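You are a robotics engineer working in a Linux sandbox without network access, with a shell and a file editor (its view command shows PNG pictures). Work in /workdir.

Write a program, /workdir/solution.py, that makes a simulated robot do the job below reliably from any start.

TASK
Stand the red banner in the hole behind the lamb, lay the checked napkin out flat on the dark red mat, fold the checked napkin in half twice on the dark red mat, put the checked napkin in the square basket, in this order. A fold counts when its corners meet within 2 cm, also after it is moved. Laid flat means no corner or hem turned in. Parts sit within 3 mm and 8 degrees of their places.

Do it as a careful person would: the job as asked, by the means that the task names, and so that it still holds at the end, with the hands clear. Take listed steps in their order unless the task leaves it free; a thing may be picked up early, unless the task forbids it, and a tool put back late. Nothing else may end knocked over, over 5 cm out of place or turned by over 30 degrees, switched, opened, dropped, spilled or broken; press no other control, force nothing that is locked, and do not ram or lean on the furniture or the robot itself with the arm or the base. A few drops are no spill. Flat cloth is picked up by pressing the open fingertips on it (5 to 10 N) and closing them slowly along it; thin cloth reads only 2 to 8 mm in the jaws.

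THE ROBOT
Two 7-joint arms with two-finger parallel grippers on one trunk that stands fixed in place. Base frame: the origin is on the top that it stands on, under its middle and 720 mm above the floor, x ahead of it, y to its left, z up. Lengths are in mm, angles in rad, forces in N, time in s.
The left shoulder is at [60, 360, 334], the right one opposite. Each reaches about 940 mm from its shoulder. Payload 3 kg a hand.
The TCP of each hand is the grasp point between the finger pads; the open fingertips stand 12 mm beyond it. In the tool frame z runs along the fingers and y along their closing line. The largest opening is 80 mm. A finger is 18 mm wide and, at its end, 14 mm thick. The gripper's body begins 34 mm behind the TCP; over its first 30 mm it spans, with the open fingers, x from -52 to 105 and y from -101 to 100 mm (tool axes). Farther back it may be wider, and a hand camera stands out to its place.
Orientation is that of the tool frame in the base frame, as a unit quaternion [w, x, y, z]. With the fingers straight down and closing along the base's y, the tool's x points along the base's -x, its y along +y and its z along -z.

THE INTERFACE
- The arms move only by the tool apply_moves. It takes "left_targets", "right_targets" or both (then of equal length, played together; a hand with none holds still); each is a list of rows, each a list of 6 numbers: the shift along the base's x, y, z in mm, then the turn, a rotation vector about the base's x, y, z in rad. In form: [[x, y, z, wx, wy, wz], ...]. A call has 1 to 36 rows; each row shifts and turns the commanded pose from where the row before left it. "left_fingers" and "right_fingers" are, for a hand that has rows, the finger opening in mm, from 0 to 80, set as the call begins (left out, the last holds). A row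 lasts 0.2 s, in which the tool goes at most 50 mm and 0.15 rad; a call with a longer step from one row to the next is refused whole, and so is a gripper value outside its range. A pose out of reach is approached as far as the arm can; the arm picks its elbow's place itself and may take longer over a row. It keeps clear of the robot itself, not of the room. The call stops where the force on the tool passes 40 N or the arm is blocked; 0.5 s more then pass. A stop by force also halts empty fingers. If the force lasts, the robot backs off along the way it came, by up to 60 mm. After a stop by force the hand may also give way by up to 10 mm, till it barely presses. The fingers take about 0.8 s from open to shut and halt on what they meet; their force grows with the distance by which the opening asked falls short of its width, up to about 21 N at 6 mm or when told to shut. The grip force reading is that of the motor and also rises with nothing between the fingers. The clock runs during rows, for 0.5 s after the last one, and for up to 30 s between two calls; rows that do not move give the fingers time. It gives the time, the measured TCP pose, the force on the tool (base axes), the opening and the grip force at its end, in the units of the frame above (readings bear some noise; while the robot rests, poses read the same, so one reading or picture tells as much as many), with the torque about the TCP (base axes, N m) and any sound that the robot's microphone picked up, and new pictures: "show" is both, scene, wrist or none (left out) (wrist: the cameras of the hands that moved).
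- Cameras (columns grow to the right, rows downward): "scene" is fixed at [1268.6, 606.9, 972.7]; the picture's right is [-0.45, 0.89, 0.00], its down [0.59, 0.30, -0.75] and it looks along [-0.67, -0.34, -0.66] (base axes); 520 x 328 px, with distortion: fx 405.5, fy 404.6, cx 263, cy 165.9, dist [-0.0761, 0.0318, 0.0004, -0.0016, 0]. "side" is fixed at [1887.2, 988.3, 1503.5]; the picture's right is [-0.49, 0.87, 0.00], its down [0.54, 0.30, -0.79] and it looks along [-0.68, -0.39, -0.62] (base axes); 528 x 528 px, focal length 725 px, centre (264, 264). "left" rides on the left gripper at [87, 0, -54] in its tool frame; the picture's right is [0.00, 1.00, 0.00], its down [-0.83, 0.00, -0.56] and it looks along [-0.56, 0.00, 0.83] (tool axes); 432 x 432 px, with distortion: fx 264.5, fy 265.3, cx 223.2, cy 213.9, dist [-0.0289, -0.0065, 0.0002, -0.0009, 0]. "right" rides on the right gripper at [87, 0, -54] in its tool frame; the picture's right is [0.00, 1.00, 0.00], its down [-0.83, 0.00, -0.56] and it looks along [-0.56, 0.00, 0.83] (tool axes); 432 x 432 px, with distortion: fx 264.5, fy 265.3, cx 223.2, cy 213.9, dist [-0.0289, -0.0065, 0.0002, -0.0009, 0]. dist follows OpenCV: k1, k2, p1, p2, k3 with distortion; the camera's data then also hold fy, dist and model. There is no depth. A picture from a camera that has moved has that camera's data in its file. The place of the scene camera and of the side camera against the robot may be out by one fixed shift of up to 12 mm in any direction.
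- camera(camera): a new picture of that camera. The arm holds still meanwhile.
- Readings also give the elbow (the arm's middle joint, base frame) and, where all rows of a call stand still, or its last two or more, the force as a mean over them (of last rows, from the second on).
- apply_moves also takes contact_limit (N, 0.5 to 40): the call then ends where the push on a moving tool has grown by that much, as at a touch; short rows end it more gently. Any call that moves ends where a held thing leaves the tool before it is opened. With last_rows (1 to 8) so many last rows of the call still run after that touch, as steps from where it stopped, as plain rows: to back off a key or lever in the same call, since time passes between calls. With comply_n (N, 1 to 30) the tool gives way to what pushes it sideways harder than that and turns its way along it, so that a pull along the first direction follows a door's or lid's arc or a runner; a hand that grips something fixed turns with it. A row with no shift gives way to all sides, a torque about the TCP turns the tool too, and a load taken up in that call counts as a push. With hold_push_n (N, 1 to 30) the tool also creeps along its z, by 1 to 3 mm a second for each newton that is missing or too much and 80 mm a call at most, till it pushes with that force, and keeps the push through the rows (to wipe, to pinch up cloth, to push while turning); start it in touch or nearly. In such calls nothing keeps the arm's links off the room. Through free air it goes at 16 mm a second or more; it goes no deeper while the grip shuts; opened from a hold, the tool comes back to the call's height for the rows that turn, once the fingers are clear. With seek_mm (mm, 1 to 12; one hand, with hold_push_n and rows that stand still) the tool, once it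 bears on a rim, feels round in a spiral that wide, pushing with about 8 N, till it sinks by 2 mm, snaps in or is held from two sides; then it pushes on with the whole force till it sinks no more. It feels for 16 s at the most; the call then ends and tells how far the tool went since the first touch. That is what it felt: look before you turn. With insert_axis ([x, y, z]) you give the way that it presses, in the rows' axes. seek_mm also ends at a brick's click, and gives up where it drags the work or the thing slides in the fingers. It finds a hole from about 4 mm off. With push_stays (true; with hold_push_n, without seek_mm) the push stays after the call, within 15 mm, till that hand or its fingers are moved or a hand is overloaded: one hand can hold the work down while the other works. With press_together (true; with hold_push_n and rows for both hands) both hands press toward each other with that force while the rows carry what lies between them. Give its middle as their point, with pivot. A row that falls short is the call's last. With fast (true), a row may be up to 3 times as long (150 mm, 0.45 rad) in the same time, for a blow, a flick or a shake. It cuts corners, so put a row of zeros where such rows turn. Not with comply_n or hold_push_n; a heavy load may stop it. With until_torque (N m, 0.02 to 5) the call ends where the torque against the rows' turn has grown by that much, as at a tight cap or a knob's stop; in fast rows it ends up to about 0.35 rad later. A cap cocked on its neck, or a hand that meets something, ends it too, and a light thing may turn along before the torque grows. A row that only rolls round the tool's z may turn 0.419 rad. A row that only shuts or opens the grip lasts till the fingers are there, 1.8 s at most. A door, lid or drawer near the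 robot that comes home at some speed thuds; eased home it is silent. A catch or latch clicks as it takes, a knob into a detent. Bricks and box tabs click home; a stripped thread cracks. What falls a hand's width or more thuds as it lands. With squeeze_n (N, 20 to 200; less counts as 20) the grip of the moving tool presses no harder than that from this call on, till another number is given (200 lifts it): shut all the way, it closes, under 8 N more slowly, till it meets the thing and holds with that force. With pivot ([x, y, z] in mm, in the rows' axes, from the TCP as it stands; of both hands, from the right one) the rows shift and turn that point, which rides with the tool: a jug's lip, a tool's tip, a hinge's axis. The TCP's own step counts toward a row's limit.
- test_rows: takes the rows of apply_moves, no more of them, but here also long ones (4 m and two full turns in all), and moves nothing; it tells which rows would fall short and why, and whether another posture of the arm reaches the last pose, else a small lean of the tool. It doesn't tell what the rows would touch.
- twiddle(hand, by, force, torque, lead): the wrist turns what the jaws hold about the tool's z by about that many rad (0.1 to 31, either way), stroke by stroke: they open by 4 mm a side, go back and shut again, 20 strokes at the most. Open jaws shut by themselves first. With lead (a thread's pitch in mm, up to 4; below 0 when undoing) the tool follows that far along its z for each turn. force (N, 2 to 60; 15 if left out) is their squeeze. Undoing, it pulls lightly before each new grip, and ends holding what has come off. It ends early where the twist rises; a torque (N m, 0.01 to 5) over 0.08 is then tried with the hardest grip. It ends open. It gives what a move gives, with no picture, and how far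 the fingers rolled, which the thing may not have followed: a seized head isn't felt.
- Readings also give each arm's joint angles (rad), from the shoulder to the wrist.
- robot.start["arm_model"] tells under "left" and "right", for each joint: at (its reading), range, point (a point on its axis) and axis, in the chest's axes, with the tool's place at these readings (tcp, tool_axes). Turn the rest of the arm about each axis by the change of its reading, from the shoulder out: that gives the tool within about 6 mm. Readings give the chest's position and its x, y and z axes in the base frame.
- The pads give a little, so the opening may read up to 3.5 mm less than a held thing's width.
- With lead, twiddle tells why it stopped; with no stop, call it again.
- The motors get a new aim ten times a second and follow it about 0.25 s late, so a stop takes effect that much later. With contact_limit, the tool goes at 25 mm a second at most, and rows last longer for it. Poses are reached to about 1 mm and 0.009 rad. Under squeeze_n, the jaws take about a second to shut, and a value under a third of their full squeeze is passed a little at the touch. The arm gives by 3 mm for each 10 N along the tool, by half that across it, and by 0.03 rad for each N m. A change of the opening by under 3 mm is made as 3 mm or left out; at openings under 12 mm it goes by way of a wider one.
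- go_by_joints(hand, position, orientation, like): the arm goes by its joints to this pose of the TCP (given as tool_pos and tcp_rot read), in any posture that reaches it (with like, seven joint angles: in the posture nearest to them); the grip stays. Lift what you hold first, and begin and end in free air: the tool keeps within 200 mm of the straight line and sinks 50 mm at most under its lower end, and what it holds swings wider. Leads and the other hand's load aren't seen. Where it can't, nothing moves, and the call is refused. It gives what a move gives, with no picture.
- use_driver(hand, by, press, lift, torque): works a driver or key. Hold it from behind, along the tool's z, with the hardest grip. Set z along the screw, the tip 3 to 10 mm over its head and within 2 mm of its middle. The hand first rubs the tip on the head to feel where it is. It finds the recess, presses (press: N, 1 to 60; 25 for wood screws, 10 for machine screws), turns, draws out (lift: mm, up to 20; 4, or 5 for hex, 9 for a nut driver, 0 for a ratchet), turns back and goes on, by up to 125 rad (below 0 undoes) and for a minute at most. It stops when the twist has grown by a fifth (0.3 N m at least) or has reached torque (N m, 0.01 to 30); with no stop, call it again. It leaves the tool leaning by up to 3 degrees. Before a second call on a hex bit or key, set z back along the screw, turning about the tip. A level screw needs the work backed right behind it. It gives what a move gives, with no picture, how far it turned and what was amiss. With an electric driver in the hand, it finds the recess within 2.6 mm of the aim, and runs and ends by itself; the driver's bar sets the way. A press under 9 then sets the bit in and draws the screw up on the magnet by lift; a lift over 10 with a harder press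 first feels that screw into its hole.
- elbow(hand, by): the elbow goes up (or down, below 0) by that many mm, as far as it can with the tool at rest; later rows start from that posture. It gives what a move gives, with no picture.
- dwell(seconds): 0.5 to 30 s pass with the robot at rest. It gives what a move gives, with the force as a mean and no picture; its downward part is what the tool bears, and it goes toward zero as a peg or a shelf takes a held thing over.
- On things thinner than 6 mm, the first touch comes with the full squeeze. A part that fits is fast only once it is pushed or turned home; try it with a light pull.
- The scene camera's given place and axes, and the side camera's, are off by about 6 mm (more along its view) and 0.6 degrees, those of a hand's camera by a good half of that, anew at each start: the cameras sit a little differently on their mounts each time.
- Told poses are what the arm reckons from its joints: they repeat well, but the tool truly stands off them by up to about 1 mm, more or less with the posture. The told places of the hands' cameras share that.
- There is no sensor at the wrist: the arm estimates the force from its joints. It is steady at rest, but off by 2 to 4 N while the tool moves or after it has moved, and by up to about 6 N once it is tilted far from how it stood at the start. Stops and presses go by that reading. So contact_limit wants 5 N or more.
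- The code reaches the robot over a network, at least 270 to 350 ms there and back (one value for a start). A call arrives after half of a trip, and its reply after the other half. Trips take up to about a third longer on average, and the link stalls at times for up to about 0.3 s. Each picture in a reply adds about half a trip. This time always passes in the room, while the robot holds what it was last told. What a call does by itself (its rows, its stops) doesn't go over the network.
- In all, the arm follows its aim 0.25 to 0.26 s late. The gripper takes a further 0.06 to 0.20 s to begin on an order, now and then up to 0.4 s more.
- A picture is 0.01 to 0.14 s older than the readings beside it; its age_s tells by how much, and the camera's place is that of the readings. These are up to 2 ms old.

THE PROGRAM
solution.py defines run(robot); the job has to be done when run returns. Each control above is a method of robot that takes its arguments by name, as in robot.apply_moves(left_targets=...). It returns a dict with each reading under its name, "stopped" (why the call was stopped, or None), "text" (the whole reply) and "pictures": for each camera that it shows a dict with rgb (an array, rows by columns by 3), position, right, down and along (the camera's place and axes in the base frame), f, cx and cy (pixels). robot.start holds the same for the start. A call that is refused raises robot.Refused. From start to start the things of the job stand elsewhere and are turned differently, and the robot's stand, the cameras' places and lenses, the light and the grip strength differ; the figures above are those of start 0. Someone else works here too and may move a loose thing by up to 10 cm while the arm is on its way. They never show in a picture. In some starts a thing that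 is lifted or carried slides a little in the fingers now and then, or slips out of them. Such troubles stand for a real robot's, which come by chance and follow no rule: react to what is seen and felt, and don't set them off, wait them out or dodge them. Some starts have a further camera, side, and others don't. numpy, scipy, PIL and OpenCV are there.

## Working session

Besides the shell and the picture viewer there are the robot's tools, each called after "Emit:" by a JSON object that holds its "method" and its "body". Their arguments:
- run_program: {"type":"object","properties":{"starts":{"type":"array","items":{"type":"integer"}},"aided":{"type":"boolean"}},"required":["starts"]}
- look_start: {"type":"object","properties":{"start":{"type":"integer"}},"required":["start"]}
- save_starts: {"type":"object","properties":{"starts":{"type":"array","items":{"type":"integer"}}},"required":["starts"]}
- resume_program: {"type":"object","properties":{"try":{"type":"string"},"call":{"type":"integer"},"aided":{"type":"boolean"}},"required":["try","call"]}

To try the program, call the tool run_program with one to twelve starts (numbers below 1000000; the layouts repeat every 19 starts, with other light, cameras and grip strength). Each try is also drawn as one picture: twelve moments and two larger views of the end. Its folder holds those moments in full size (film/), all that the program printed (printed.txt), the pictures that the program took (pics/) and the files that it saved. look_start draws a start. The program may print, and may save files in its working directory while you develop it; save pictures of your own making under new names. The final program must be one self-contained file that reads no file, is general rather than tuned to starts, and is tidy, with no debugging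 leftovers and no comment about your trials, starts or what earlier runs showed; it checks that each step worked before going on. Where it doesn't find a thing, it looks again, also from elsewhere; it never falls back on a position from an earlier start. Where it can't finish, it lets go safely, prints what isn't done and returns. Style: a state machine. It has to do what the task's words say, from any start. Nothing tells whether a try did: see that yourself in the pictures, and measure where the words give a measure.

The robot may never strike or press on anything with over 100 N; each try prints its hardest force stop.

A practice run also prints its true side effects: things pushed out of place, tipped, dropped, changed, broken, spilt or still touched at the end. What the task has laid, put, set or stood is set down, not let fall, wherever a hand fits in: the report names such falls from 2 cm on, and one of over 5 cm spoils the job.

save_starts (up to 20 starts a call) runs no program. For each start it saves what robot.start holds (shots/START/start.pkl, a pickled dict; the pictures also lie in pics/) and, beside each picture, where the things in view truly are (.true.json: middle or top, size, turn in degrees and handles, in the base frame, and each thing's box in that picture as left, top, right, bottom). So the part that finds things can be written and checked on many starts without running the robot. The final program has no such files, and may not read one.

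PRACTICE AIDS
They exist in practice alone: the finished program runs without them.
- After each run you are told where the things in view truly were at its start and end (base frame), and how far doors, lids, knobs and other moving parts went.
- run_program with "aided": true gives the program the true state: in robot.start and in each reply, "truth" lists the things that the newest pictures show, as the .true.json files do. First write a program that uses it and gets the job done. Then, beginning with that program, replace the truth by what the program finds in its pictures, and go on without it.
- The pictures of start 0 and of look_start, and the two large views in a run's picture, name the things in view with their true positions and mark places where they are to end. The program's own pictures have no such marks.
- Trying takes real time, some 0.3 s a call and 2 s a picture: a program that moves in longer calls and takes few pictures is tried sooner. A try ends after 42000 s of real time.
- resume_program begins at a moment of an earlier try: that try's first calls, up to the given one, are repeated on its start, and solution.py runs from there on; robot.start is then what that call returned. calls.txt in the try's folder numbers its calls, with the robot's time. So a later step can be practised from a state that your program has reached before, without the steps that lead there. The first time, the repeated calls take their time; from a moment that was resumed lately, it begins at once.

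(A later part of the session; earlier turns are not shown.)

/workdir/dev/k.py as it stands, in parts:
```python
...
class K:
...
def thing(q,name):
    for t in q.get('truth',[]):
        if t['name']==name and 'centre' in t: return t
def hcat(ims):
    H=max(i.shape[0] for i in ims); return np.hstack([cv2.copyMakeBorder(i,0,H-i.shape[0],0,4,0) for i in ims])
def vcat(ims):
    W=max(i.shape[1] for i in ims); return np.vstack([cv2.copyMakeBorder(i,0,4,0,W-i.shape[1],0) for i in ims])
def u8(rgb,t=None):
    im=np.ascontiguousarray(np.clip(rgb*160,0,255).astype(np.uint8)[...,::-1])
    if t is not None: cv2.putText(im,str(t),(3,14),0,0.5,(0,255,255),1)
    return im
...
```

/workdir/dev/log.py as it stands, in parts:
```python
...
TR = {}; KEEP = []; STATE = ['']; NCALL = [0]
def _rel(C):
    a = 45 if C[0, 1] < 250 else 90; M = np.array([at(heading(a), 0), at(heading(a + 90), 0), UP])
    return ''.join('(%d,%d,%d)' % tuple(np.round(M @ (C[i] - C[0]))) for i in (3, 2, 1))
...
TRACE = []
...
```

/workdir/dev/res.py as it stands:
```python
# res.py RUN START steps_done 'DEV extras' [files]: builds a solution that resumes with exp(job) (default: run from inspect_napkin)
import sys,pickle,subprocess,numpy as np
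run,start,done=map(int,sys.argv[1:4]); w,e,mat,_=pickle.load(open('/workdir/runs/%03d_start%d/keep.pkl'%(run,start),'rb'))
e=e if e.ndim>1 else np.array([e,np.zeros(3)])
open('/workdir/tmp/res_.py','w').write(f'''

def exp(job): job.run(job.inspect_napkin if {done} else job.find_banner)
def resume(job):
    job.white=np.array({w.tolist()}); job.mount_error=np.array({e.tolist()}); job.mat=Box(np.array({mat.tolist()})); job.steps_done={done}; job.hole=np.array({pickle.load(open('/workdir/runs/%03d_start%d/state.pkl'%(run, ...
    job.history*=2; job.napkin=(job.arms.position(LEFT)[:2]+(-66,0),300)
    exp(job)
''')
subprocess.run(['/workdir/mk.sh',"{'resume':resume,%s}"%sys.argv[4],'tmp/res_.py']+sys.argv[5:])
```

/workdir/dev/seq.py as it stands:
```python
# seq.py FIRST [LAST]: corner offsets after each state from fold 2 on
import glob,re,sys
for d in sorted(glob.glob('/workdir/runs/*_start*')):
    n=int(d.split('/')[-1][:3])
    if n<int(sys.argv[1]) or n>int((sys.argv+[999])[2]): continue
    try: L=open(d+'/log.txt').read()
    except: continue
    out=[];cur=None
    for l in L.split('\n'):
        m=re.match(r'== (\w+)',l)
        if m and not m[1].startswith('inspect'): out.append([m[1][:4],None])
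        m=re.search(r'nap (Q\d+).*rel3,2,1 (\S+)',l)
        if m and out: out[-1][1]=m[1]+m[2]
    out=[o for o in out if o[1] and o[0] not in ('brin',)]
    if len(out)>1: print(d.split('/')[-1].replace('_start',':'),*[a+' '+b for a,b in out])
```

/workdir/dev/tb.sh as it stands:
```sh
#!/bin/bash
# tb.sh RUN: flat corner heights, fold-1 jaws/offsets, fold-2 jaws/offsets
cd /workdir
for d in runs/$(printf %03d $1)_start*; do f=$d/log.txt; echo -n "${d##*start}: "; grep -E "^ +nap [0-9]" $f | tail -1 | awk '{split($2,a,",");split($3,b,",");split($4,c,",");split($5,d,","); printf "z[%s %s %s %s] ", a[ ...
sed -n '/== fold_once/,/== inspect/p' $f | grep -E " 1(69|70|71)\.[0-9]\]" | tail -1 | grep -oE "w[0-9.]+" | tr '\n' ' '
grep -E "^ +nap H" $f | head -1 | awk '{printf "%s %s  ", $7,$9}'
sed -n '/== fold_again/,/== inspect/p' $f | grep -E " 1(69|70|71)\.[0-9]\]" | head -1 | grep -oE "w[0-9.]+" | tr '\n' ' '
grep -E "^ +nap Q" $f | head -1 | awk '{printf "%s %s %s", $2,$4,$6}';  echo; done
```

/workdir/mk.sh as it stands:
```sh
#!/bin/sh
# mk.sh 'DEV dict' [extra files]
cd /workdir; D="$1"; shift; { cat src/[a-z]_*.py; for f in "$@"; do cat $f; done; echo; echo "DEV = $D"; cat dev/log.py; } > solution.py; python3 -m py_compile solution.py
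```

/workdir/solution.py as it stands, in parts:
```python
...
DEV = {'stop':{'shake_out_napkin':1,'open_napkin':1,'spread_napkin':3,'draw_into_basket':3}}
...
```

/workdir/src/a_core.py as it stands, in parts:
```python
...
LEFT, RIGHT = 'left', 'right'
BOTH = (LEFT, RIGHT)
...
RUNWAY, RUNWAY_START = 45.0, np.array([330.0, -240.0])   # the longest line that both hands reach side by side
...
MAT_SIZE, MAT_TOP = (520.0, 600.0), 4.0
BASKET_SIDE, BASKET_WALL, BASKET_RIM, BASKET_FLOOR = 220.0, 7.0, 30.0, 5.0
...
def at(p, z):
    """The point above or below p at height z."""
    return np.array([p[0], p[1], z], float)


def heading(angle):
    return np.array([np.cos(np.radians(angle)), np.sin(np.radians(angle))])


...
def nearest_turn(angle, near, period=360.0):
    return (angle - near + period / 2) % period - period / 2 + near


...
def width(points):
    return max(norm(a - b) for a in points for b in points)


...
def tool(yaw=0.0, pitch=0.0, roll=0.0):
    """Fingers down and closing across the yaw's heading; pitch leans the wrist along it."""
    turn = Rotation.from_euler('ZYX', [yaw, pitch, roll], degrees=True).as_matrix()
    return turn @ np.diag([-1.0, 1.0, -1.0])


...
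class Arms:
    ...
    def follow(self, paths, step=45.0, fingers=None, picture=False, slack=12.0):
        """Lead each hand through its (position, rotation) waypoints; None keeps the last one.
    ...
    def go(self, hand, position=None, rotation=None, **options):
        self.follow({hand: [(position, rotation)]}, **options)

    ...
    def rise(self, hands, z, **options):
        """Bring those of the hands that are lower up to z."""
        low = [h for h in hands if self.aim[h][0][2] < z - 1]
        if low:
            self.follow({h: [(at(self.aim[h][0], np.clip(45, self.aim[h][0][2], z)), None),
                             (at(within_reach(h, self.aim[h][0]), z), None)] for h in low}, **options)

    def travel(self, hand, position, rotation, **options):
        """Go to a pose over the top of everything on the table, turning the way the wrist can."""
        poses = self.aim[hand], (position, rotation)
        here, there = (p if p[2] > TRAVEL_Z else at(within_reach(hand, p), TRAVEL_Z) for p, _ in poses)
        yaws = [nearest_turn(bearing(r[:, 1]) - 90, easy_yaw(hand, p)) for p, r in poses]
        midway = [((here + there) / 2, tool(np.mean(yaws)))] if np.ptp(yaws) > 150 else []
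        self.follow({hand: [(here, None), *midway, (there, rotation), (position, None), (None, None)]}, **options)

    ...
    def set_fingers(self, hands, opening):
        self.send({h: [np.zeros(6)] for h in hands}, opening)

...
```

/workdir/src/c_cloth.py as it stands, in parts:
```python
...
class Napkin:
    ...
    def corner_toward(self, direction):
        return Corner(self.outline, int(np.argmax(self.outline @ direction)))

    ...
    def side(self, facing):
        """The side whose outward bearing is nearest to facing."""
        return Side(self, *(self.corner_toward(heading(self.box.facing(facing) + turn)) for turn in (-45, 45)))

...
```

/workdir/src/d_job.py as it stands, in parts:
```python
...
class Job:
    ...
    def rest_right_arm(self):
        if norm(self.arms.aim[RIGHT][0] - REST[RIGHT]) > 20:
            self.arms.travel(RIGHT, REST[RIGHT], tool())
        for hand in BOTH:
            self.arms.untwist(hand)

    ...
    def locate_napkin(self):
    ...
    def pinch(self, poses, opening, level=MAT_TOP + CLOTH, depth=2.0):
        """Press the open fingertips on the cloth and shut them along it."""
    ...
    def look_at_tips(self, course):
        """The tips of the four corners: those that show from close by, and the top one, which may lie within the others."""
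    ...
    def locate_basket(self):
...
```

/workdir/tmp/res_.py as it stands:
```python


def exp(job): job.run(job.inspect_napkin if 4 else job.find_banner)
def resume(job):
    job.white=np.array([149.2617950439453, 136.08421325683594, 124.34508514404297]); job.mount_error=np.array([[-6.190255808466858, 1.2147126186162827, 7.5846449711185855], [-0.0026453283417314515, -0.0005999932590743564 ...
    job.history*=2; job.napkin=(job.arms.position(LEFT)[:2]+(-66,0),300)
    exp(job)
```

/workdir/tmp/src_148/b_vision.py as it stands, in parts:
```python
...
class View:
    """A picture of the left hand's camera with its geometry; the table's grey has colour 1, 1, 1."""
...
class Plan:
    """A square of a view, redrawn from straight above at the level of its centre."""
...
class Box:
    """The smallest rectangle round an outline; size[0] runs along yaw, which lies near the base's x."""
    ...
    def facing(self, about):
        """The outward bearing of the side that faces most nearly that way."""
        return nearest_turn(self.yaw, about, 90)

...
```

```bash
cd /workdir/dev; python3 seq.py 148 | cut -c1-330; ./tb.sh 161
```

```text
148:251 fold Q23(-2,-6,1)(-10,-21,3)(-4,-19,11) nip_ Q13(-1,-4,-2)(-4,-12,-6)(-3,-10,-4) draw Q19(2,-6,-1)(1,-19,-2)(2,-16,-2) nip_ Q11(4,-5,-1)(4,-10,2)(3,-10,4) retu Q10(3,-5,-2)(4,-10,1)(3,-9,3)
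148:252 fold Q22(-6,-12,0)(-10,-20,1)(-5,-18,2) nip_ Q10(-6,-6,-6)(-7,-7,-3)(-8,-6,-2) draw Q21(1,-13,-1)(0,-20,-1)(0,-21,1) nip_ Q13(3,-8,-5)(4,-10,-3)(3,-13,0) retu Q12(3,-8,-5)(4,-10,-4)(3,-12,0)
148:253 fold Q30(-9,-13,0)(-17,-25,2)(-11,-21,2) nip_ Q11(-4,-4,-3)(-4,-10,-4)(-6,-8,-2) draw Q26(1,-9,-2)(4,-26,-3)(1,-25,-2) nip_ Q28(-1,-8,-7)(0,-27,-8)(-1,-24,-7) retu Q27(-2,-9,-6)(0,-27,-7)(-1,-25,-5)
148:254 fold Q25(-4,-12,1)(-11,-23,2)(-6,-20,3) nip_ Q9(-2,-5,-3)(-5,-8,-1)(-6,-6,2) draw Q21(-1,-11,-1)(-1,-22,0)(-2,-21,2) nip_ Q13(3,-7,-4)(6,-11,-3)(1,-10,-2) retu Q13(2,-7,-3)(5,-12,-3)(1,-11,-2)
148:255 fold Q18(-4,-7,0)(-8,-16,1)(-6,-17,3) nip_ Q13(-4,-3,-1)(-9,-9,1)(-10,-7,4) draw Q27(-3,-11,-1)(-6,-25,0)(-5,-26,7) nip_ Q13(-1,-8,5)(0,-10,4)(-3,-11,6) retu Q13(-1,-9,4)(-1,-11,3)(-3,-12,5)
148:256 fold Q22(-4,-9,1)(-8,-21,1)(-4,-20,4) nip_ Q16(-3,-6,-5)(-8,-11,-8)(-8,-8,-3) draw Q18(-1,-8,-2)(-1,-18,-3)(-4,-18,1) nip_ Q14(1,-6,-4)(1,-12,-4)(-4,-13,6) retu Q14(1,-7,-4)(1,-13,-4)(-3,-14,0)
148:258 fold Q19(-4,-9,1)(-10,-17,1)(-6,-16,3) nip_ Q17(-7,-8,3)(-11,-13,1)(-13,-10,5) draw Q44(-14,-24,0)(-21,-36,0)(-18,-40,4) nip_ Q38(-14,-24,1)(-18,-35,0)(-16,-35,4) retu Q39(-12,-26,1)(-15,-37,0)(-13,-37,4)
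152:258 nip_ Q24(-8,-18,-10)(-4,-20,-7)(-4,-24,-2) nip_ Q18(-4,-13,-12)(-1,-14,-8)(-1,-16,-6) nip_ Q17(-4,-13,-11)(0,-13,-6)(-1,-16,-6)
153:253 nip_ Q24(4,-8,-7)(6,-23,-8)(4,-21,-7) nip_ Q24(1,-8,-9)(4,-19,-15)(1,-15,-13) nip_ Q24(-1,-6,-11)(2,-18,-17)(-1,-13,-16)
155:253 draw Q36(1,-8,-1)(-1,-37,-2)(-3,-35,-1) nip_ Q31(4,-6,-1)(5,-29,-10)(4,-25,-3)
158:253 draw Q18(1,-8,-1)(-4,-18,-1)(-5,-16,0) nip_ Q12(0,-6,-2)(1,-12,-3)(-4,-11,-3)
160:254 draw Q18(0,-10,-2)(-3,-18,0)(-4,-18,2) nip_ Q26(-12,-15,-3)(-13,-21,6)(-15,-21,9)
161:259 fold Q24(-3,-13,1)(-11,-22,3)(-1,-21,12) nip_ Q13(-4,-6,-5)(-6,-11,0)(-5,-11,6) draw Q29(-5,-18,-2)(-10,-27,2)(18,-23,6) nip_ Q31(4,-12,1)(7,-24,15)(21,-14,19) retu Q31(4,-13,1)(6,-25,15)(21,-15,18)
161:260 fold Q24(-8,-12,0)(-14,-20,1)(-4,-19,12) nip_ Q13(-8,-7,-7)(-9,-9,2)(-3,-1,4) draw Q18(-9,-8,-7)(-9,-12,-1)(6,-7,4)
161:261 fold Q32(-8,-10,0)(-18,-27,3)(-12,-23,9) nip_ Q16(-5,-1,-8)(-8,-9,-10)(-10,-10,5) draw Q21(-1,-8,-2)(-5,-21,-1)(-5,-18,6) nip_ Q29(-7,-11,6)(-12,-22,4)(-19,-22,5) nip_ Q21(-4,-2,-11)(-6,-11,-11)(-13,-8,-15) nip_ Q21(-5,-4,-7)(-6,-11,-12)(-13,-8,-15) retu Q21(-6,-3,-8)(-7,-11,-12)(-13,-9,-14)
161:262 fold Q21(-6,-8,0)(-13,-17,1)(-7,-16,3) nip_ Q7(-2,-2,-6)(-3,-4,-5)(-6,-4,-3) draw Q18(-1,-4,-1)(-4,-18,-2)(-5,-18,1) nip_ Q15(-4,-5,-4)(-2,-15,-5)(-6,-13,-3) nip_ Q16(-1,-6,-6)(-1,-14,-6)(-8,-13,-6) nip_ Q17(-3,-6,-7)(-3,-14,-8)(-8,-13,-8) retu Q17(-3,-5,-7)(-4,-13,-7)(-10,-12,-7)
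161:263 fold Q21(-10,-18,0)(-15,-15,0)(-7,-14,11) nip_ Q16(-4,-6,-7)(-5,-2,5)(-1,0,8) draw Q15(-1,-12,-3)(-4,-12,3)(-1,-12,9) nip_ Q14(-3,-10,-7)(-7,-7,-3)(-3,-6,7) retu Q14(-3,-10,-7)(-7,-7,-3)(-3,-5,7)
161:264 fold Q27(-7,-11,0)(-16,-23,1)(-11,-22,2) nip_ Q15(-4,-4,-10)(-5,-9,-11)(-5,-6,-9) draw Q19(-2,-11,-5)(-5,-18,-5)(-4,-18,-4) nip_ Q10(1,-6,-8)(1,-8,-7)(1,-8,-3) retu Q10(0,-7,-8)(0,-8,-7)(0,-8,-3)
161:265 fold Q34(-13,-16,0)(-23,-25,2)(-17,-20,3) nip_ Q14(-6,-1,-12)(-6,-4,-13)(-10,-1,-9) draw Q19(-1,-13,-4)(-4,-19,-4)(-4,-18,0) nip_ Q22(-7,-14,-5)(-9,-18,-8)(-11,-19,-3) nip_ Q16(-5,-13,-3)(-6,-16,-3)(-6,-13,3) nip_ Q14(-5,-12,0)(-6,-13,-1)(-5,-9,3) retu Q14(-5,-12,-1)(-6,-13,-2)(-5,-10,2)
161:266 fold Q25(-6,-9,0)(-13,-22,1)(-9,-21,3) nip_ Q24(-1,-4,2)(-3,-8,12)(-4,-7,23) draw Q23(2,-9,1)(-2,-16,1)(20,-11,6) nip_ Q13(1,-6,0)(1,-8,1)(13,-1,5) retu Q14(0,-6,0)(0,-9,1)(12,-1,3)
161:267 fold Q16(-6,-16,0)(-9,-9,0)(-3,-7,2) nip_ Q14(1,-8,-5)(-3,0,2)(0,6,1) draw Q16(2,-11,-3)(-1,1,1)(-1,4,2) nip_ Q17(3,-11,-4)(-1,2,2)(0,6,0) retu Q18(2,-12,-3)(-1,2,3)(0,6,1)
161:268 fold Q27(-4,-10,0)(-11,-23,2)(-6,-23,12) nip_ Q9(2,-5,1)(0,-4,6)(-2,-4,9) draw Q21(1,-8,1)(2,-12,2)(20,-7,6) nip_ Q21(5,-4,2)(4,-6,2)(19,1,9) retu Q19(3,-4,1)(4,-7,2)(18,1,8)
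259: z[5 13 5 5] w1.9 w1.9 (-8,-8,0) (-10,-2,-8)  w3.0 w1.9 Q24 top32 (-3,-13,1)(-11,-22,3)(-1,-21,12)
260: z[5 14 5 5] w1.9 w2.3 (-7,-7,0) (-9,-3,-9)  w2.3 w1.7 Q24 top37 (-8,-12,0)(-14,-20,1)(-4,-19,12)
261: z[5 12 5 5] w2.1 w2.1 (-9,-5,0) (-8,-5,-6)  w2.4 w1.8 Q32 top23 (-8,-10,0)(-18,-27,3)(-12,-23,9)
262: z[5 5 5 5] w2.2 w2.0 (-9,-6,0) (-7,-4,-1)  w2.7 w1.8 Q21 top30 (-6,-8,0)(-13,-17,1)(-7,-16,3)
263: z[5 14 9 5] w2.3 w2.1 (-6,-9,0) (-7,0,-9)  w3.4 w1.8 Q21 top30 (-10,-18,0)(-15,-15,0)(-7,-14,11)
264: z[5 5 5 5] w2.1 w1.8 (-8,-8,0) (-4,-2,0)  w2.3 w1.8 Q27 top21 (-7,-11,0)(-16,-23,1)(-11,-22,2)
265: z[5 5 5 5] w2.4 w1.9 (-4,-9,0) (-2,0,-1)  w4.6 w1.9 Q34 top28 (-13,-16,0)(-23,-25,2)(-17,-20,3)
266: z[5 5 5 5] w2.1 w2.1 (-6,-9,0) (-4,-3,0)  w2.7 w1.8 Q25 top20 (-6,-9,0)(-13,-22,1)(-9,-21,3)
267: z[5 6 5 5] w2.4 w1.9 (-7,-6,0) (-6,0,-1)  w3.2 w1.6 Q16 top28 (-6,-16,0)(-9,-9,0)(-3,-7,2)
268: z[5 13 5 5] w2.0 w2.0 (-9,-7,0) (-6,-3,-10)  w2.7 w1.8 Q27 top19 (-4,-10,0)(-11,-23,2)(-6,-23,12)
```

```bash
cd /workdir; grep -l "def carry_to_basket" runs/*/solution.py | sed 's/runs.//; s/_start.*//' | uniq | tr '\n' ' '; f=$(grep -l "def carry_to_basket" runs/*/solution.py | tail -1); sed -n '/def carry_to_basket/,/return self/p' $f; f=$(grep -l "def tow_to_basket" runs/*/solution.py | tail -1); echo $f; sed -n '/    def tow_to_basket/,/return self/p' $f; head -20 dev/x25.py
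```

```text
030 031 032 033 034 035 036 037     def carry_to_basket(self):
        """Take the napkin by the middle of its last crease and lay it down in the basket."""
        arms, opening = self.arms, 48
        self.basket = self.search('the basket', find_basket)
        crease = self.napkin.side(0)
        place, _ = crease.grip(crease.length / 2 + 10, 30, 36 - opening / 2)
        inward = left_of(crease.along)
        self.press({LEFT: (place, tool(bearing(crease.along) - 180))}, 7, opening, depth=0.5)
        for left in (36, 24, 12, 0):
            arms.follow({LEFT: [(arms.aim[LEFT][0] + at(6 * inward, 0), None), (None, None)]}, fingers=left)
        self.pinch([LEFT])
        arms.follow({LEFT: [(at(place + 30 * inward, 60), None), (at(place + 110 * inward, 190), None)]}, step=15)
        self.check_holding([LEFT])
        x, y = self.basket.centre - (88, 0)
        leaning = tool(-90, 0, -22)
        arms.follow({LEFT: [((450, place[1] + 50, 320), tool(-90)), ((420, y, 320), leaning), ((x, y, 200), None)]})
        self.check_holding([LEFT])
        arms.follow({LEFT: [((x, y, 150), None), ((x + 20, y, 130), None), ((x + 120, y, 38), tool(-90, 0, -15)),
                            ((x + 138, y, 28), tool(-90, 0, -8))]}, step=12)
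        arms.set_fingers([LEFT], 30)
        arms.follow({LEFT: [((x + 152, y, 40), tool(-90)), ((x + 165, y, 100), None)]}, step=[6, 20])
        return self.check_basket
runs/107_start197/solution.py
    def tow_to_basket(self):
        """Take the four corners together, tow the napkin round the banner's block and draw it in over the rim."""
        arms = self.arms
        basket = self.basket = self.search('the basket', find_basket)
        course = self.napkin.box.yaw + 135
        place = self.napkin.corner_toward(heading(course)).point
        napkin = self.look_at_corner(place, course + 180, arms.travel)
        if np.ptp(napkin.tips(course) @ heading(course + 90)) > 16:
            napkin = self.nip_corners(napkin, course, course + 180)
        start = napkin.nose(course, PAR('nose',72)) + 9 * heading(course)
        self.gather(start, tool(course + 180))
        arms.rise([LEFT], 26, step=4, picture=True)
        self.check_holding([LEFT])
        goal, entry = basket.centre + (PAR('gx',-54), -28) @ basket.axes, basket.yaw + 21

        def before(distance):
            return goal + distance * heading(entry)

        gate = before(262)
        lane = [start, start + (-10, 30), start + (10, 60), start + (70, 70), (LANE_X - 40, start[1] + 80),
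                (LANE_X, start[1] + 140), (LANE_X, gate[1] - 60), (LANE_X - 20, gate[1]), gate + (30, 8), gate]
        arms.follow({LEFT: [(at(p, 26), tool(course + 180)) for p, course in towing(lane, course)]}, step=16)
        self.check_holding([LEFT])
        descent = (((228, 70), (155, 70), (108, 62), (60, 50), (20, 36), (0, 20)), ((235, 30), (212, 52), (140, 52), (100, 46), (50, 40), (20, 32), (0, 20)))[PAR('low',0)]
        arms.follow({LEFT: [(at(before(distance), z), tool(entry, 5)) for distance, z in descent]}, step=10)
        arms.set_fingers([LEFT], 44)
        arms.go(LEFT, at(before(10), 60), step=15)
        place, course = before(-20), basket.yaw + 207
        self.pat_corners(place, course, entry)
        napkin = self.look_at_corner(place, entry, arms.go)
        for _ in range(PAR('n',2)):
            napkin = self.nip_corners(napkin, course, entry)
        return self.check_basket

def tow_to_basket(self):
    arms = self.arms; STATE[0]='tow_to_basket'; LOG('== tow_to_basket after call',NCALL[0])
    def say(tag,course):
        arms.go(LEFT, picture=True)
        C=np.array(TR['checked napkin']['own_corners']); A=np.array([at(heading(course+45),0),at(heading(course+135),0),UP])
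        TRACE.append(tag+':Q%d'%max(norm(C[i]-C[j]) for i,j in combinations(range(4),2))+''.join('(%d,%d,%d)'%tuple(A@(C[i]-C[0])) for i in (3,2,1)))
    basket = self.basket = self.search('the basket', find_basket)
    corner = self.napkin.corner_toward(heading(self.napkin.box.yaw - 45))
    self.gather(corner, PAR('bite',26), tool(bearing(corner.inward)))
    arms.rise([LEFT], 26, step=4)
    DEV['pics']=['tow_to_basket']
    say('w%.1f'%arms.opening(LEFT),bearing(-corner.inward))
    start, entry = arms.aim[LEFT][0][:2], basket.yaw + PAR('entry',28)
    def before(distance): return basket.centre + distance * heading(entry)
    gate = before(200); R=PAR('R',55); mid=start+R*heading(45)
    lane = [*(mid+R*heading(a) for a in range(-135,16,15)), (LANE_X+20, start[1]+200), (LANE_X, gate[1] - 60), (LANE_X - 20, gate[1]), gate + (30, 8), gate]
    T=list(towing(lane, bearing(-corner.inward), PAR('trail',80)))
    for part in (T[:10],T[10:24],T[24:]):
        arms.follow({LEFT: [(at(p, 26), tool(course - 180)) for p, course in part]}, step=16); say('t',part[-1][1])
```

```bash
cd /workdir; cat > dev/x58.py <<'EOF'

def exp(self):
    self.block = np.array([357., 249]); self.basket = Box(np.array([610, 30.]) + 110 * np.array([[1, 1], [-1, 1], [-1, -1], [1, -1.]]))
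    arms = self.arms; G = DEV.get
    def say(tag):
        STATE[0]='inspect_napkin'; self.rest_right_arm(); self.napkin=self.locate_napkin(); C = np.array(TR['checked napkin']['own_corners']); f = self.napkin.side(225).facing - 180
        print(tag, *TRACE, 'Q%d' % width(C), _rel(C), 'turn %d' % nearest_turn(f - self.basket.facing(45), 0), 'top%d' % TR['checked napkin']['top_z'], ((self.napkin.box.centre - self.basket.centre) @ np.array([heading(45), heading(135)]).T).round()); TRACE.clear()
    def peek(tag):
        STATE[0] = 'x'; DEV['pics'] = ['x']; arms.follow({h: [(None, None)] for h in BOTH}); DEV['pics'] = []
        C = np.array(TR['checked napkin']['own_corners']); print(' ', tag, 'Q%d' % width(C), _rel(C), *[arms.opening(h) for h in BOTH])
    self.locate_basket(); say('start')
    napkin, basket = self.napkin, self.basket; facing = napkin.box.facing(RUNWAY); course = facing + 135
    axes = np.array([heading(course), heading(course + 90)])
    tips = self.look_at_tips(course)
    ahead, aside = (tips @ axes.T).T
    line = min(ahead.max() - 8, ahead.min() - 2) - G('deep', 2)
    left, right = max(aside + ahead - line), min(aside - ahead + line)
    opening = np.clip(left - right + 14, 46, 78)
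    pl = (line, (left + right) / 2) @ axes
    corner = napkin.corner_toward(heading(facing - 135)); pr = corner.point + G('bite', 14) * heading(facing + 45)
    RL = tool(course + 180, G('pl', -12))
    arms.go(LEFT, at(pl + 60 * heading(facing + 90), 120), RL)
    self.pinch({RIGHT: (pr, tool(facing + 45))}, 56, MAT_TOP, depth=-0.3)
    RR = tool(facing + 90, -23)
    arms.follow({RIGHT: [(at(pr, 24), None), (at(pr, 26), RR)]}, step=5)
    peek('right')
    self.pinch({LEFT: (pl, RL)}, opening, MAT_TOP, depth=-0.3)
    arms.rise([LEFT], 26, step=4)
    peek('left')
    def lead(pts, **o): arms.follow({h: [(at(p + d * heading(facing) + s * heading(facing + 90), z), None) for d, s, z in pts] for h, p in zip(BOTH, (pl, pr))}, **o)
    D, S = (basket.centre - (pl + pr) / 2) @ np.array([heading(facing), heading(facing + 90)]).T
    lead([(20, 0, 90), (80, 0, 160), (140, 0, 205), (D + 75, S, 205), (D + 80, S, 175), (D + 80, S, 175)], step=12)
    peek('hang')
    E = D - G('end', 62)
    lead([(D + 70, S, 155), (D + 20, S, 125), (E + 30, S, 85)], step=8)
    peek('half')
    lead([(E + 5, S, 45), (E, S, 24)], step=[8, 4])
    peek('down')
    arms.set_fingers([RIGHT], 24); arms.rise([RIGHT], 100)
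    arms.set_fingers([LEFT], 26); arms.rise([LEFT], 100, step=15)
    self.napkin = (basket.centre, BASKET_SIDE); say('end')
EOF
python3 dev/res.py 161 259 4 "" dev/x58.py
```

```text
(no output)
```

Emit:
{"method": "resume_program", "body": {"try": "161_start259", "call": 103, "aided": true}}

```text
start 259: the program ran to its end; ended at 430 s after 29 calls; force stops 0; side effects: napkin basket was pushed out of place; picture: runs/162_start259/film.png
truly, at the start (base frame, mm): plaster lamb middle [257.0, 237.0, 40.0], turned 166.0 degrees; easter banner middle [459.0, 201.0, 73.0], turned -88.0 degrees; checked napkin middle [599.0, 322.0, 11.0], its own corners [[504.0, 440.0, 1.0], [507.0, 224.0, 1.0], [690.0, 192.0, 1.0], [683.0, 427.0, 1.0]], 48% lying open; dark red mat top [417.0, -155.0, 4.0], turned -90.0 degrees; square basket top [361.0, 413.0, 5.0], turned -90.0 degrees; dark red mat middle [417.0, -155.0, 2.0], turned -90.0 degrees; square basket middle [361.0, 413.0, 15.0], turned -90.0 degrees; white egg middle [546.0, 742.0, 71.0], turned 0.0 degrees; banner block middle [457.0, 228.0, 12.0], turned -87.0 degrees; dye bowl middle [290.0, 750.0, 80.0], turned 0.0 degrees; white egg middle [494.0, 794.0, 71.0], turned 0.0 degrees; boiled egg tray middle [520.0, 820.0, 50.0], turned 90.0 degrees; white egg middle [546.0, 846.0, 71.0], turned 0.0 degrees
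truly, at the end (base frame, mm): plaster lamb middle [256.0, 237.0, 40.0], turned 166.0 degrees; easter banner middle [324.0, 215.0, 71.0], turned -27.0 degrees; checked napkin middle [599.0, 51.0, 19.0], its own corners [[508.0, 51.0, 17.0], [503.0, 42.0, 17.0], [511.0, 42.0, 12.0], [508.0, 45.0, 12.0]], 25% lying open; dark red mat top [417.0, -155.0, 4.0], turned -90.0 degrees; square basket top [609.0, 45.0, 9.0], turned -134.0 degrees; square basket middle [609.0, 45.0, 19.0], turned -134.0 degrees; small t-shirt middle [369.0, -584.0, 52.0], its own corners (two of the hem, then the upper outer ends) [[479.0, -559.0, 55.0], [476.0, -634.0, 49.0], [397.0, -651.0, 51.0], [400.0, -521.0, 52.0]], the middle of its top edge [480.0, -582.0, 51.0], 29% lying open; folded t-shirt middle [376.0, -582.0, 31.0], turned -89.0 degrees; folded t-shirt middle [387.0, -589.0, 10.0], turned -91.0 degrees; banner block middle [459.0, 228.0, 12.0], turned -89.0 degrees; dark red mat middle [417.0, -155.0, 2.0], turned -90.0 degrees
start Q13 (-4,-6,-5)(-6,-11,0)(-5,-11,6) turn -2 top33 [-232.  -11.]
  right Q17 (-6,-8,-5)(-9,-15,-2)(-11,-11,0) 79.8 1.9
  left Q9 (3,-3,-7)(4,-6,-7)(1,-3,-7) 2.7 1.9
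  hang Q10 (3,-4,-7)(5,-6,-7)(1,-3,-7) 2.7 1.9
  half Q10 (4,-4,-6)(5,-6,-7)(1,-3,-6) 2.7 1.9
  down Q9 (2,-4,-7)(4,-6,-7)(1,-3,-7) 2.7 1.9
end Ur Q10 (-4,-4,-5)(-4,-8,-5)(-10,-3,0) turn -4 top34 [-2.  6.]
t=430 real 194
```

Emit:
{"method": "resume_program", "body": {"try": "161_start260", "call": 104, "aided": true}}

```text
start 260: the program ran to its end; ended at 436 s after 29 calls; force stops 0; side effects: napkin basket was pushed out of place; picture: runs/163_start260/film.png
truly, at the start (base frame, mm): plaster lamb middle [285.0, 226.0, 40.0], turned -171.0 degrees; easter banner middle [445.0, 206.0, 73.0], turned -69.0 degrees; checked napkin middle [599.0, 322.0, 11.0], its own corners [[504.0, 440.0, 1.0], [507.0, 224.0, 1.0], [690.0, 192.0, 1.0], [683.0, 427.0, 1.0]], 48% lying open; dark red mat top [447.0, -157.0, 4.0], turned -90.0 degrees; square basket top [361.0, 413.0, 5.0], turned -90.0 degrees; banner block middle [435.0, 232.0, 12.0], turned -69.0 degrees; square basket middle [361.0, 413.0, 15.0], turned -90.0 degrees; white egg middle [546.0, 742.0, 71.0], turned 0.0 degrees; dark red mat middle [447.0, -157.0, 2.0], turned -90.0 degrees; dye bowl middle [290.0, 750.0, 80.0], turned 0.0 degrees; white egg middle [494.0, 794.0, 71.0], turned 0.0 degrees
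truly, at the end (base frame, mm): plaster lamb middle [285.0, 227.0, 40.0], turned -170.0 degrees; easter banner middle [354.0, 224.0, 71.0], turned -22.0 degrees; checked napkin middle [614.0, 23.0, 14.0], its own corners [[520.0, 46.0, 18.0], [519.0, 31.0, 16.0], [523.0, 29.0, 10.0], [518.0, 41.0, 13.0]], 26% lying open; dark red mat top [447.0, -157.0, 4.0], turned -90.0 degrees; square basket top [626.0, 31.0, 9.0], turned -141.0 degrees; square basket middle [626.0, 31.0, 19.0], turned -141.0 degrees; small t-shirt middle [369.0, -584.0, 52.0], its own corners (two of the hem, then the upper outer ends) [[479.0, -559.0, 55.0], [476.0, -634.0, 49.0], [397.0, -651.0, 51.0], [400.0, -521.0, 52.0]], the middle of its top edge [480.0, -582.0, 51.0], 29% lying open; folded t-shirt middle [376.0, -582.0, 31.0], turned -89.0 degrees; folded t-shirt middle [387.0, -589.0, 10.0], turned -91.0 degrees; dark red mat middle [447.0, -157.0, 2.0], turned -90.0 degrees; banner block middle [435.0, 231.0, 12.0], turned -69.0 degrees
start Q13 (-8,-7,-7)(-9,-9,2)(-3,-1,4) turn -1 top33 [-234.   14.]
  right Q25 (-11,-6,-7)(-18,-16,-7)(-11,-13,5) 79.8 1.7
  left Q11 (-1,0,-3)(2,-5,-10)(2,-5,-4) 2.8 1.7
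  hang Q11 (-1,0,-4)(2,-5,-10)(2,-5,-5) 2.8 1.7
  half Q11 (-1,-1,-3)(2,-5,-10)(3,-4,-4) 2.8 1.7
  down Q11 (-1,1,-3)(3,-4,-10)(3,-4,-4) 2.8 1.7
end Ur Q19 (-5,-2,-5)(-10,-14,-8)(-11,-10,-2) turn -3 top30 [-16.   4.]
t=435 real 205
```

Emit:
{"method": "resume_program", "body": {"try": "161_start266", "call": 102, "aided": true}}

```text
start 266: the program ran to its end; ended at 418 s after 29 calls; force stops 0; side effects: napkin basket was pushed out of place; picture: runs/164_start266/film.png
truly, at the start (base frame, mm): plaster lamb middle [226.0, 230.0, 40.0], turned 152.0 degrees; easter banner middle [435.0, 214.0, 73.0], turned -84.0 degrees; checked napkin middle [599.0, 322.0, 11.0], its own corners [[504.0, 440.0, 1.0], [507.0, 224.0, 1.0], [690.0, 192.0, 1.0], [683.0, 427.0, 1.0]], 48% lying open; dark red mat top [447.0, -151.0, 4.0], turned -90.0 degrees; square basket top [361.0, 413.0, 5.0], turned -90.0 degrees; square basket middle [361.0, 413.0, 15.0], turned -90.0 degrees; dark red mat middle [447.0, -151.0, 2.0], turned -90.0 degrees; banner block middle [432.0, 241.0, 12.0], turned -84.0 degrees; white egg middle [546.0, 742.0, 71.0], turned 0.0 degrees
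truly, at the end (base frame, mm): plaster lamb middle [226.0, 230.0, 40.0], turned 152.0 degrees; easter banner middle [288.0, 193.0, 71.0], turned -37.0 degrees; checked napkin middle [596.0, 50.0, 18.0], its own corners [[506.0, 52.0, 11.0], [501.0, 36.0, 10.0], [515.0, 24.0, 10.0], [508.0, 51.0, 10.0]], 25% lying open; dark red mat top [447.0, -151.0, 4.0], turned -90.0 degrees; square basket top [603.0, 49.0, 9.0], turned -133.0 degrees; square basket middle [603.0, 49.0, 19.0], turned -133.0 degrees; small t-shirt middle [369.0, -584.0, 52.0], its own corners (two of the hem, then the upper outer ends) [[479.0, -559.0, 55.0], [476.0, -634.0, 49.0], [397.0, -651.0, 51.0], [400.0, -521.0, 52.0]], the middle of its top edge [480.0, -582.0, 51.0], 29% lying open; folded t-shirt middle [376.0, -582.0, 31.0], turned -89.0 degrees; folded t-shirt middle [387.0, -589.0, 10.0], turned -91.0 degrees; banner block middle [431.0, 241.0, 12.0], turned -84.0 degrees; dark red mat middle [447.0, -151.0, 2.0], turned -90.0 degrees
start Q24 (-1,-4,2)(-3,-8,12)(-4,-7,23) turn -2 top28 [-236.  -19.]
  right Q36 (-1,-7,-5)(-20,-30,8)(-18,-19,8) 80.1 2.1
  left Q22 (-1,-1,-1)(-8,-21,-5)(-7,-10,-6) 3.3 2.1
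  hang Q22 (-1,-1,-1)(-8,-20,-5)(-7,-10,-7) 3.3 2.1
  half Q22 (-1,-1,-1)(-8,-21,-5)(-7,-10,-7) 3.3 2.1
  down Q24 (-1,-1,-1)(-8,-23,-1)(-9,-11,-1) 3.3 2.1
end Ur Q29 (1,-2,-1)(-13,-26,-1)(-15,-8,-1) turn -4 top39 [-12.  -0.]
t=417 real 211
```

```bash
cd /workdir; for s in 261 262 263 264 265 267 268; do echo -n "$s: "; grep -m1 "== draw" runs/161_start$s/log.txt; done; grep -m1 "== draw" runs/148_start25[38]/log.txt; cat > dev/ev.py <<'EOF'
# ev.py RUNS: scene crops of the peeks and the last plan view
from k import *
rows=[]
for r in sys.argv[1:]:
    d=glob.glob('/workdir/runs/%03d_start*'%int(r))[0]; fs=[f for f in sorted(glob.glob(d+'/pics/*_scene.png')) if '/000_' not in f]
    ims=[cv2.resize(cv2.imread(f)[70:270,130:310],(216,240),interpolation=cv2.INTER_CUBIC) for f in fs[-5:]]
    k=K(int(r),int(d.split('start')[1])); q=[q for n,st,q in k.keep if st.startswith("inspect")][-1]
    v=View(q,k.white,k.err); t=thing(q,'checked napkin'); P=Plan(v,at(t['centre'],12),140,0.5); im=u8(P.rgb*0.9)
    for p,col in zip(np.array(t['own_corners']),((0,255,0),(0,0,255),(0,255,255),(255,255,0))): cv2.circle(im,tuple(((p[:2]-P.low)*2).astype(int).tolist()),3,col,-1)
    ims.append(cv2.resize(cv2.warpAffine(im[::-1].copy(),cv2.getRotationMatrix2D((280,280),45,1),(560,560))[40:520,40:520],(240,240),interpolation=cv2.INTER_AREA)); rows.append(hcat(ims))
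cv2.imwrite('/workdir/tmp/m.png',vcat(rows))
EOF
cd dev; python3 ev.py 162 163 164
```

```text
261: == draw_into_basket after call 104
262: == draw_into_basket after call 123
263: == draw_into_basket after call 102
264: == draw_into_basket after call 103
265: == draw_into_basket after call 102
267: == draw_into_basket after call 103
268: == draw_into_basket after call 104
runs/148_start253/log.txt:== draw_into_basket after call 107
runs/148_start258/log.txt:== draw_into_basket after call 106
```

View /workdir/tmp/m.png

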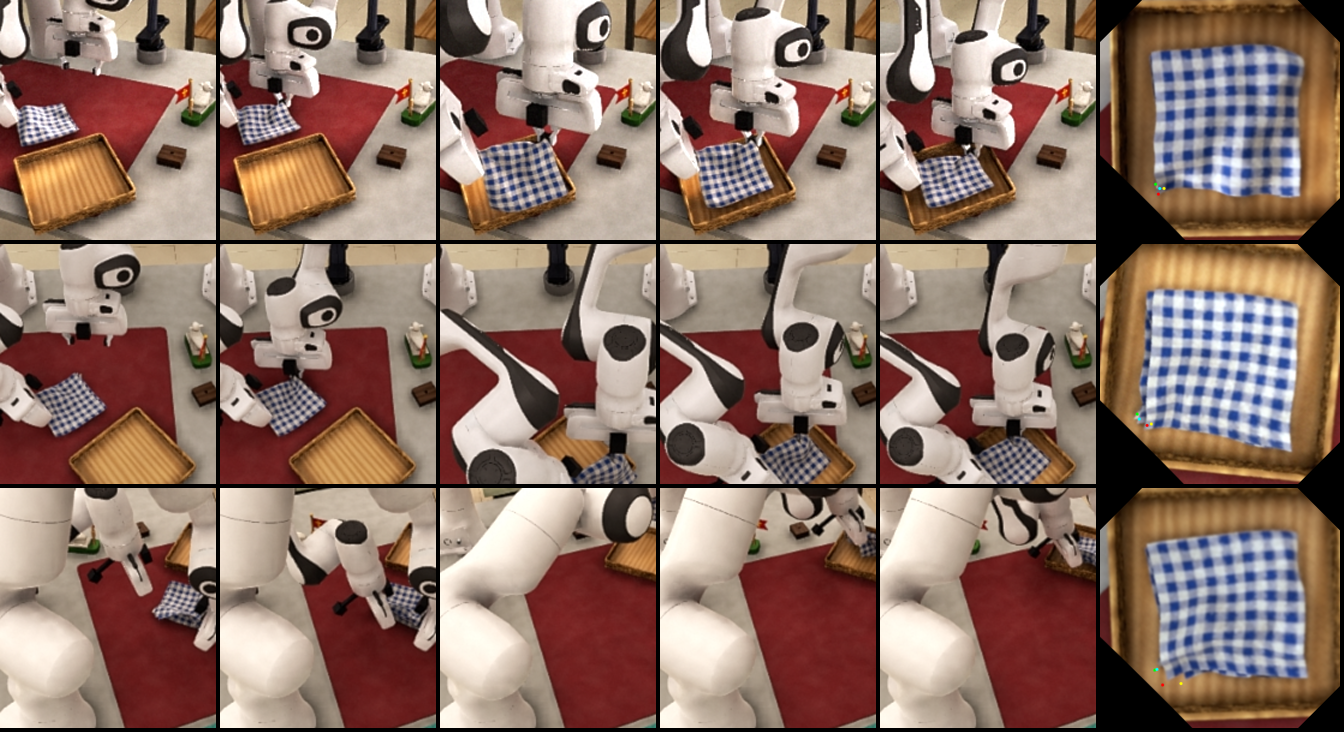

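```bash
cd /workdir; python3 - <<'EOF'
s=open('dev/x58.py').read()
a=s.index("    RL = tool(course + 180"); b=s.index("    def lead(")
s=s[:a]+'''    RL = tool(course + 180, G('pl', 5))
    self.pinch({LEFT: (pl, RL)}, opening, MAT_TOP, depth=-0.3)
    arms.follow({LEFT: [(at(pl, 22), None), (at(pl, 24), tool(facing - 75, -23))]}, step=5)
    peek('left')
    arms.travel(RIGHT, at(pr - 40 * heading(facing + 90), 90), tool(facing + 45, -12))
    self.pinch({RIGHT: (pr, tool(facing + 45, -12))}, 56, MAT_TOP, depth=-0.3)
    pr = pr + G('slack', 3) * heading(facing + 90)
    arms.follow({RIGHT: [(at(pr, 22), None), (at(pr, 24), tool(facing + 65, -20))], LEFT: [(None, None), (None, tool(facing - 65, -20))]}, step=5)
    peek('right')
'''+s[b:]
s=s.replace("    peek('hang')\n","").replace("    peek('half')\n","")
s=s.replace("    arms.set_fingers([LEFT], 26);","    arms.go(RIGHT, arms.aim[RIGHT][0] - at(80 * heading(facing + 90), -50)); arms.go(LEFT, at(arms.aim[LEFT][0], 23), RL); peek('untw')\n    arms.set_fingers([LEFT], 26);")
open('dev/x58.py','w').write(s)
EOF
python3 dev/res.py 161 260 4 "" dev/x58.py
```

```text
(no output)
```

Emit:
{"method": "resume_program", "body": {"try": "161_start260", "call": 104, "aided": true}}

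```text
start 260: the program ran to its end; ended at 438 s after 28 calls; force stops 0; side effects: napkin basket was pushed out of place; picture: runs/165_start260/film.png
truly, at the start (base frame, mm): plaster lamb middle [285.0, 226.0, 40.0], turned -171.0 degrees; easter banner middle [445.0, 206.0, 73.0], turned -69.0 degrees; checked napkin middle [599.0, 322.0, 11.0], its own corners [[504.0, 440.0, 1.0], [507.0, 224.0, 1.0], [690.0, 192.0, 1.0], [683.0, 427.0, 1.0]], 48% lying open; dark red mat top [447.0, -157.0, 4.0], turned -90.0 degrees; square basket top [361.0, 413.0, 5.0], turned -90.0 degrees; banner block middle [435.0, 232.0, 12.0], turned -69.0 degrees; square basket middle [361.0, 413.0, 15.0], turned -90.0 degrees; white egg middle [546.0, 742.0, 71.0], turned 0.0 degrees; dark red mat middle [447.0, -157.0, 2.0], turned -90.0 degrees; dye bowl middle [290.0, 750.0, 80.0], turned 0.0 degrees; white egg middle [494.0, 794.0, 71.0], turned 0.0 degrees
truly, at the end (base frame, mm): plaster lamb middle [285.0, 227.0, 40.0], turned -170.0 degrees; easter banner middle [354.0, 224.0, 71.0], turned -22.0 degrees; checked napkin middle [620.0, 27.0, 18.0], its own corners [[531.0, 49.0, 22.0], [528.0, 49.0, 24.0], [531.0, 36.0, 18.0], [531.0, 40.0, 13.0]], 24% lying open; dark red mat top [447.0, -157.0, 4.0], turned -90.0 degrees; square basket top [626.0, 31.0, 9.0], turned -141.0 degrees; square basket middle [626.0, 31.0, 19.0], turned -141.0 degrees; small t-shirt middle [369.0, -584.0, 52.0], its own corners (two of the hem, then the upper outer ends) [[479.0, -559.0, 55.0], [476.0, -634.0, 49.0], [397.0, -651.0, 51.0], [400.0, -521.0, 52.0]], the middle of its top edge [480.0, -582.0, 51.0], 29% lying open; folded t-shirt middle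 [376.0, -582.0, 31.0], turned -89.0 degrees; folded t-shirt middle [387.0, -589.0, 10.0], turned -91.0 degrees; dark red mat middle [447.0, -157.0, 2.0], turned -90.0 degrees; banner block middle [435.0, 231.0, 12.0], turned -69.0 degrees
start Q13 (-8,-7,-7)(-9,-9,2)(-3,-1,4) turn 0 top33 [-232.   11.]
  left Q10 (1,-6,-7)(0,-3,-2)(0,0,1) 2.2 27.7
  right Q9 (1,-6,-7)(1,-2,-2)(0,0,1) 2.2 2.8
  down Q9 (2,-6,-7)(1,-3,-2)(1,-1,1) 2.2 2.8
  untw Q10 (1,-3,-10)(1,-2,-3)(0,-1,0) 2.2 23.8
end Q14 (-6,-6,-9)(-9,-9,-4)(-2,2,2) turn -4 top43 [-4.  2.]
t=438 real 255
```

```bash
cd /workdir; python3 dev/res.py 161 266 4 "" dev/x58.py
```

```text
(no output)
```

Emit:
{"method": "resume_program", "body": {"try": "161_start266", "call": 102, "aided": true}}

```text
start 266: the program ran to its end; ended at 426 s after 31 calls; force stops 0; side effects: napkin basket was pushed out of place; picture: runs/166_start266/film.png
truly, at the start (base frame, mm): plaster lamb middle [226.0, 230.0, 40.0], turned 152.0 degrees; easter banner middle [435.0, 214.0, 73.0], turned -84.0 degrees; checked napkin middle [599.0, 322.0, 11.0], its own corners [[504.0, 440.0, 1.0], [507.0, 224.0, 1.0], [690.0, 192.0, 1.0], [683.0, 427.0, 1.0]], 48% lying open; dark red mat top [447.0, -151.0, 4.0], turned -90.0 degrees; square basket top [361.0, 413.0, 5.0], turned -90.0 degrees; square basket middle [361.0, 413.0, 15.0], turned -90.0 degrees; dark red mat middle [447.0, -151.0, 2.0], turned -90.0 degrees; banner block middle [432.0, 241.0, 12.0], turned -84.0 degrees; white egg middle [546.0, 742.0, 71.0], turned 0.0 degrees
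truly, at the end (base frame, mm): plaster lamb middle [226.0, 230.0, 40.0], turned 152.0 degrees; easter banner middle [288.0, 193.0, 71.0], turned -37.0 degrees; checked napkin middle [594.0, 52.0, 13.0], its own corners [[501.0, 57.0, 14.0], [500.0, 48.0, 32.0], [500.0, 46.0, 24.0], [500.0, 51.0, 10.0]], 27% lying open; dark red mat top [447.0, -151.0, 4.0], turned -90.0 degrees; square basket top [603.0, 49.0, 9.0], turned -133.0 degrees; square basket middle [603.0, 49.0, 19.0], turned -133.0 degrees; small t-shirt middle [369.0, -584.0, 52.0], its own corners (two of the hem, then the upper outer ends) [[479.0, -559.0, 55.0], [476.0, -634.0, 49.0], [397.0, -651.0, 51.0], [400.0, -521.0, 52.0]], the middle of its top edge [480.0, -582.0, 51.0], 29% lying open; folded t-shirt middle [376.0, -582.0, 31.0], turned -89.0 degrees; folded t-shirt middle [387.0, -589.0, 10.0], turned -91.0 degrees; dark red mat middle [447.0, -151.0, 2.0], turned -90.0 degrees; banner block middle [431.0, 241.0, 12.0], turned -84.0 degrees
start Q24 (-1,-4,2)(-3,-8,12)(-4,-7,23) turn -2 top28 [-234.  -20.]
  left Q39 (0,1,8)(-1,6,17)(-12,4,37) 2.1 27.9
  right Q39 (0,0,7)(-1,4,17)(-9,5,38) 2.1 1.8
  down Q35 (-1,1,7)(-1,4,17)(-3,11,33) 2.1 1.8
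  untw Q36 (3,-3,7)(4,-4,17)(3,0,36) 2.1 24.0
end Ul Ur Q22 (-5,-4,-4)(-8,-7,10)(-7,-6,18) turn 1 top32 [-4.  7.]
t=426 real 246
```

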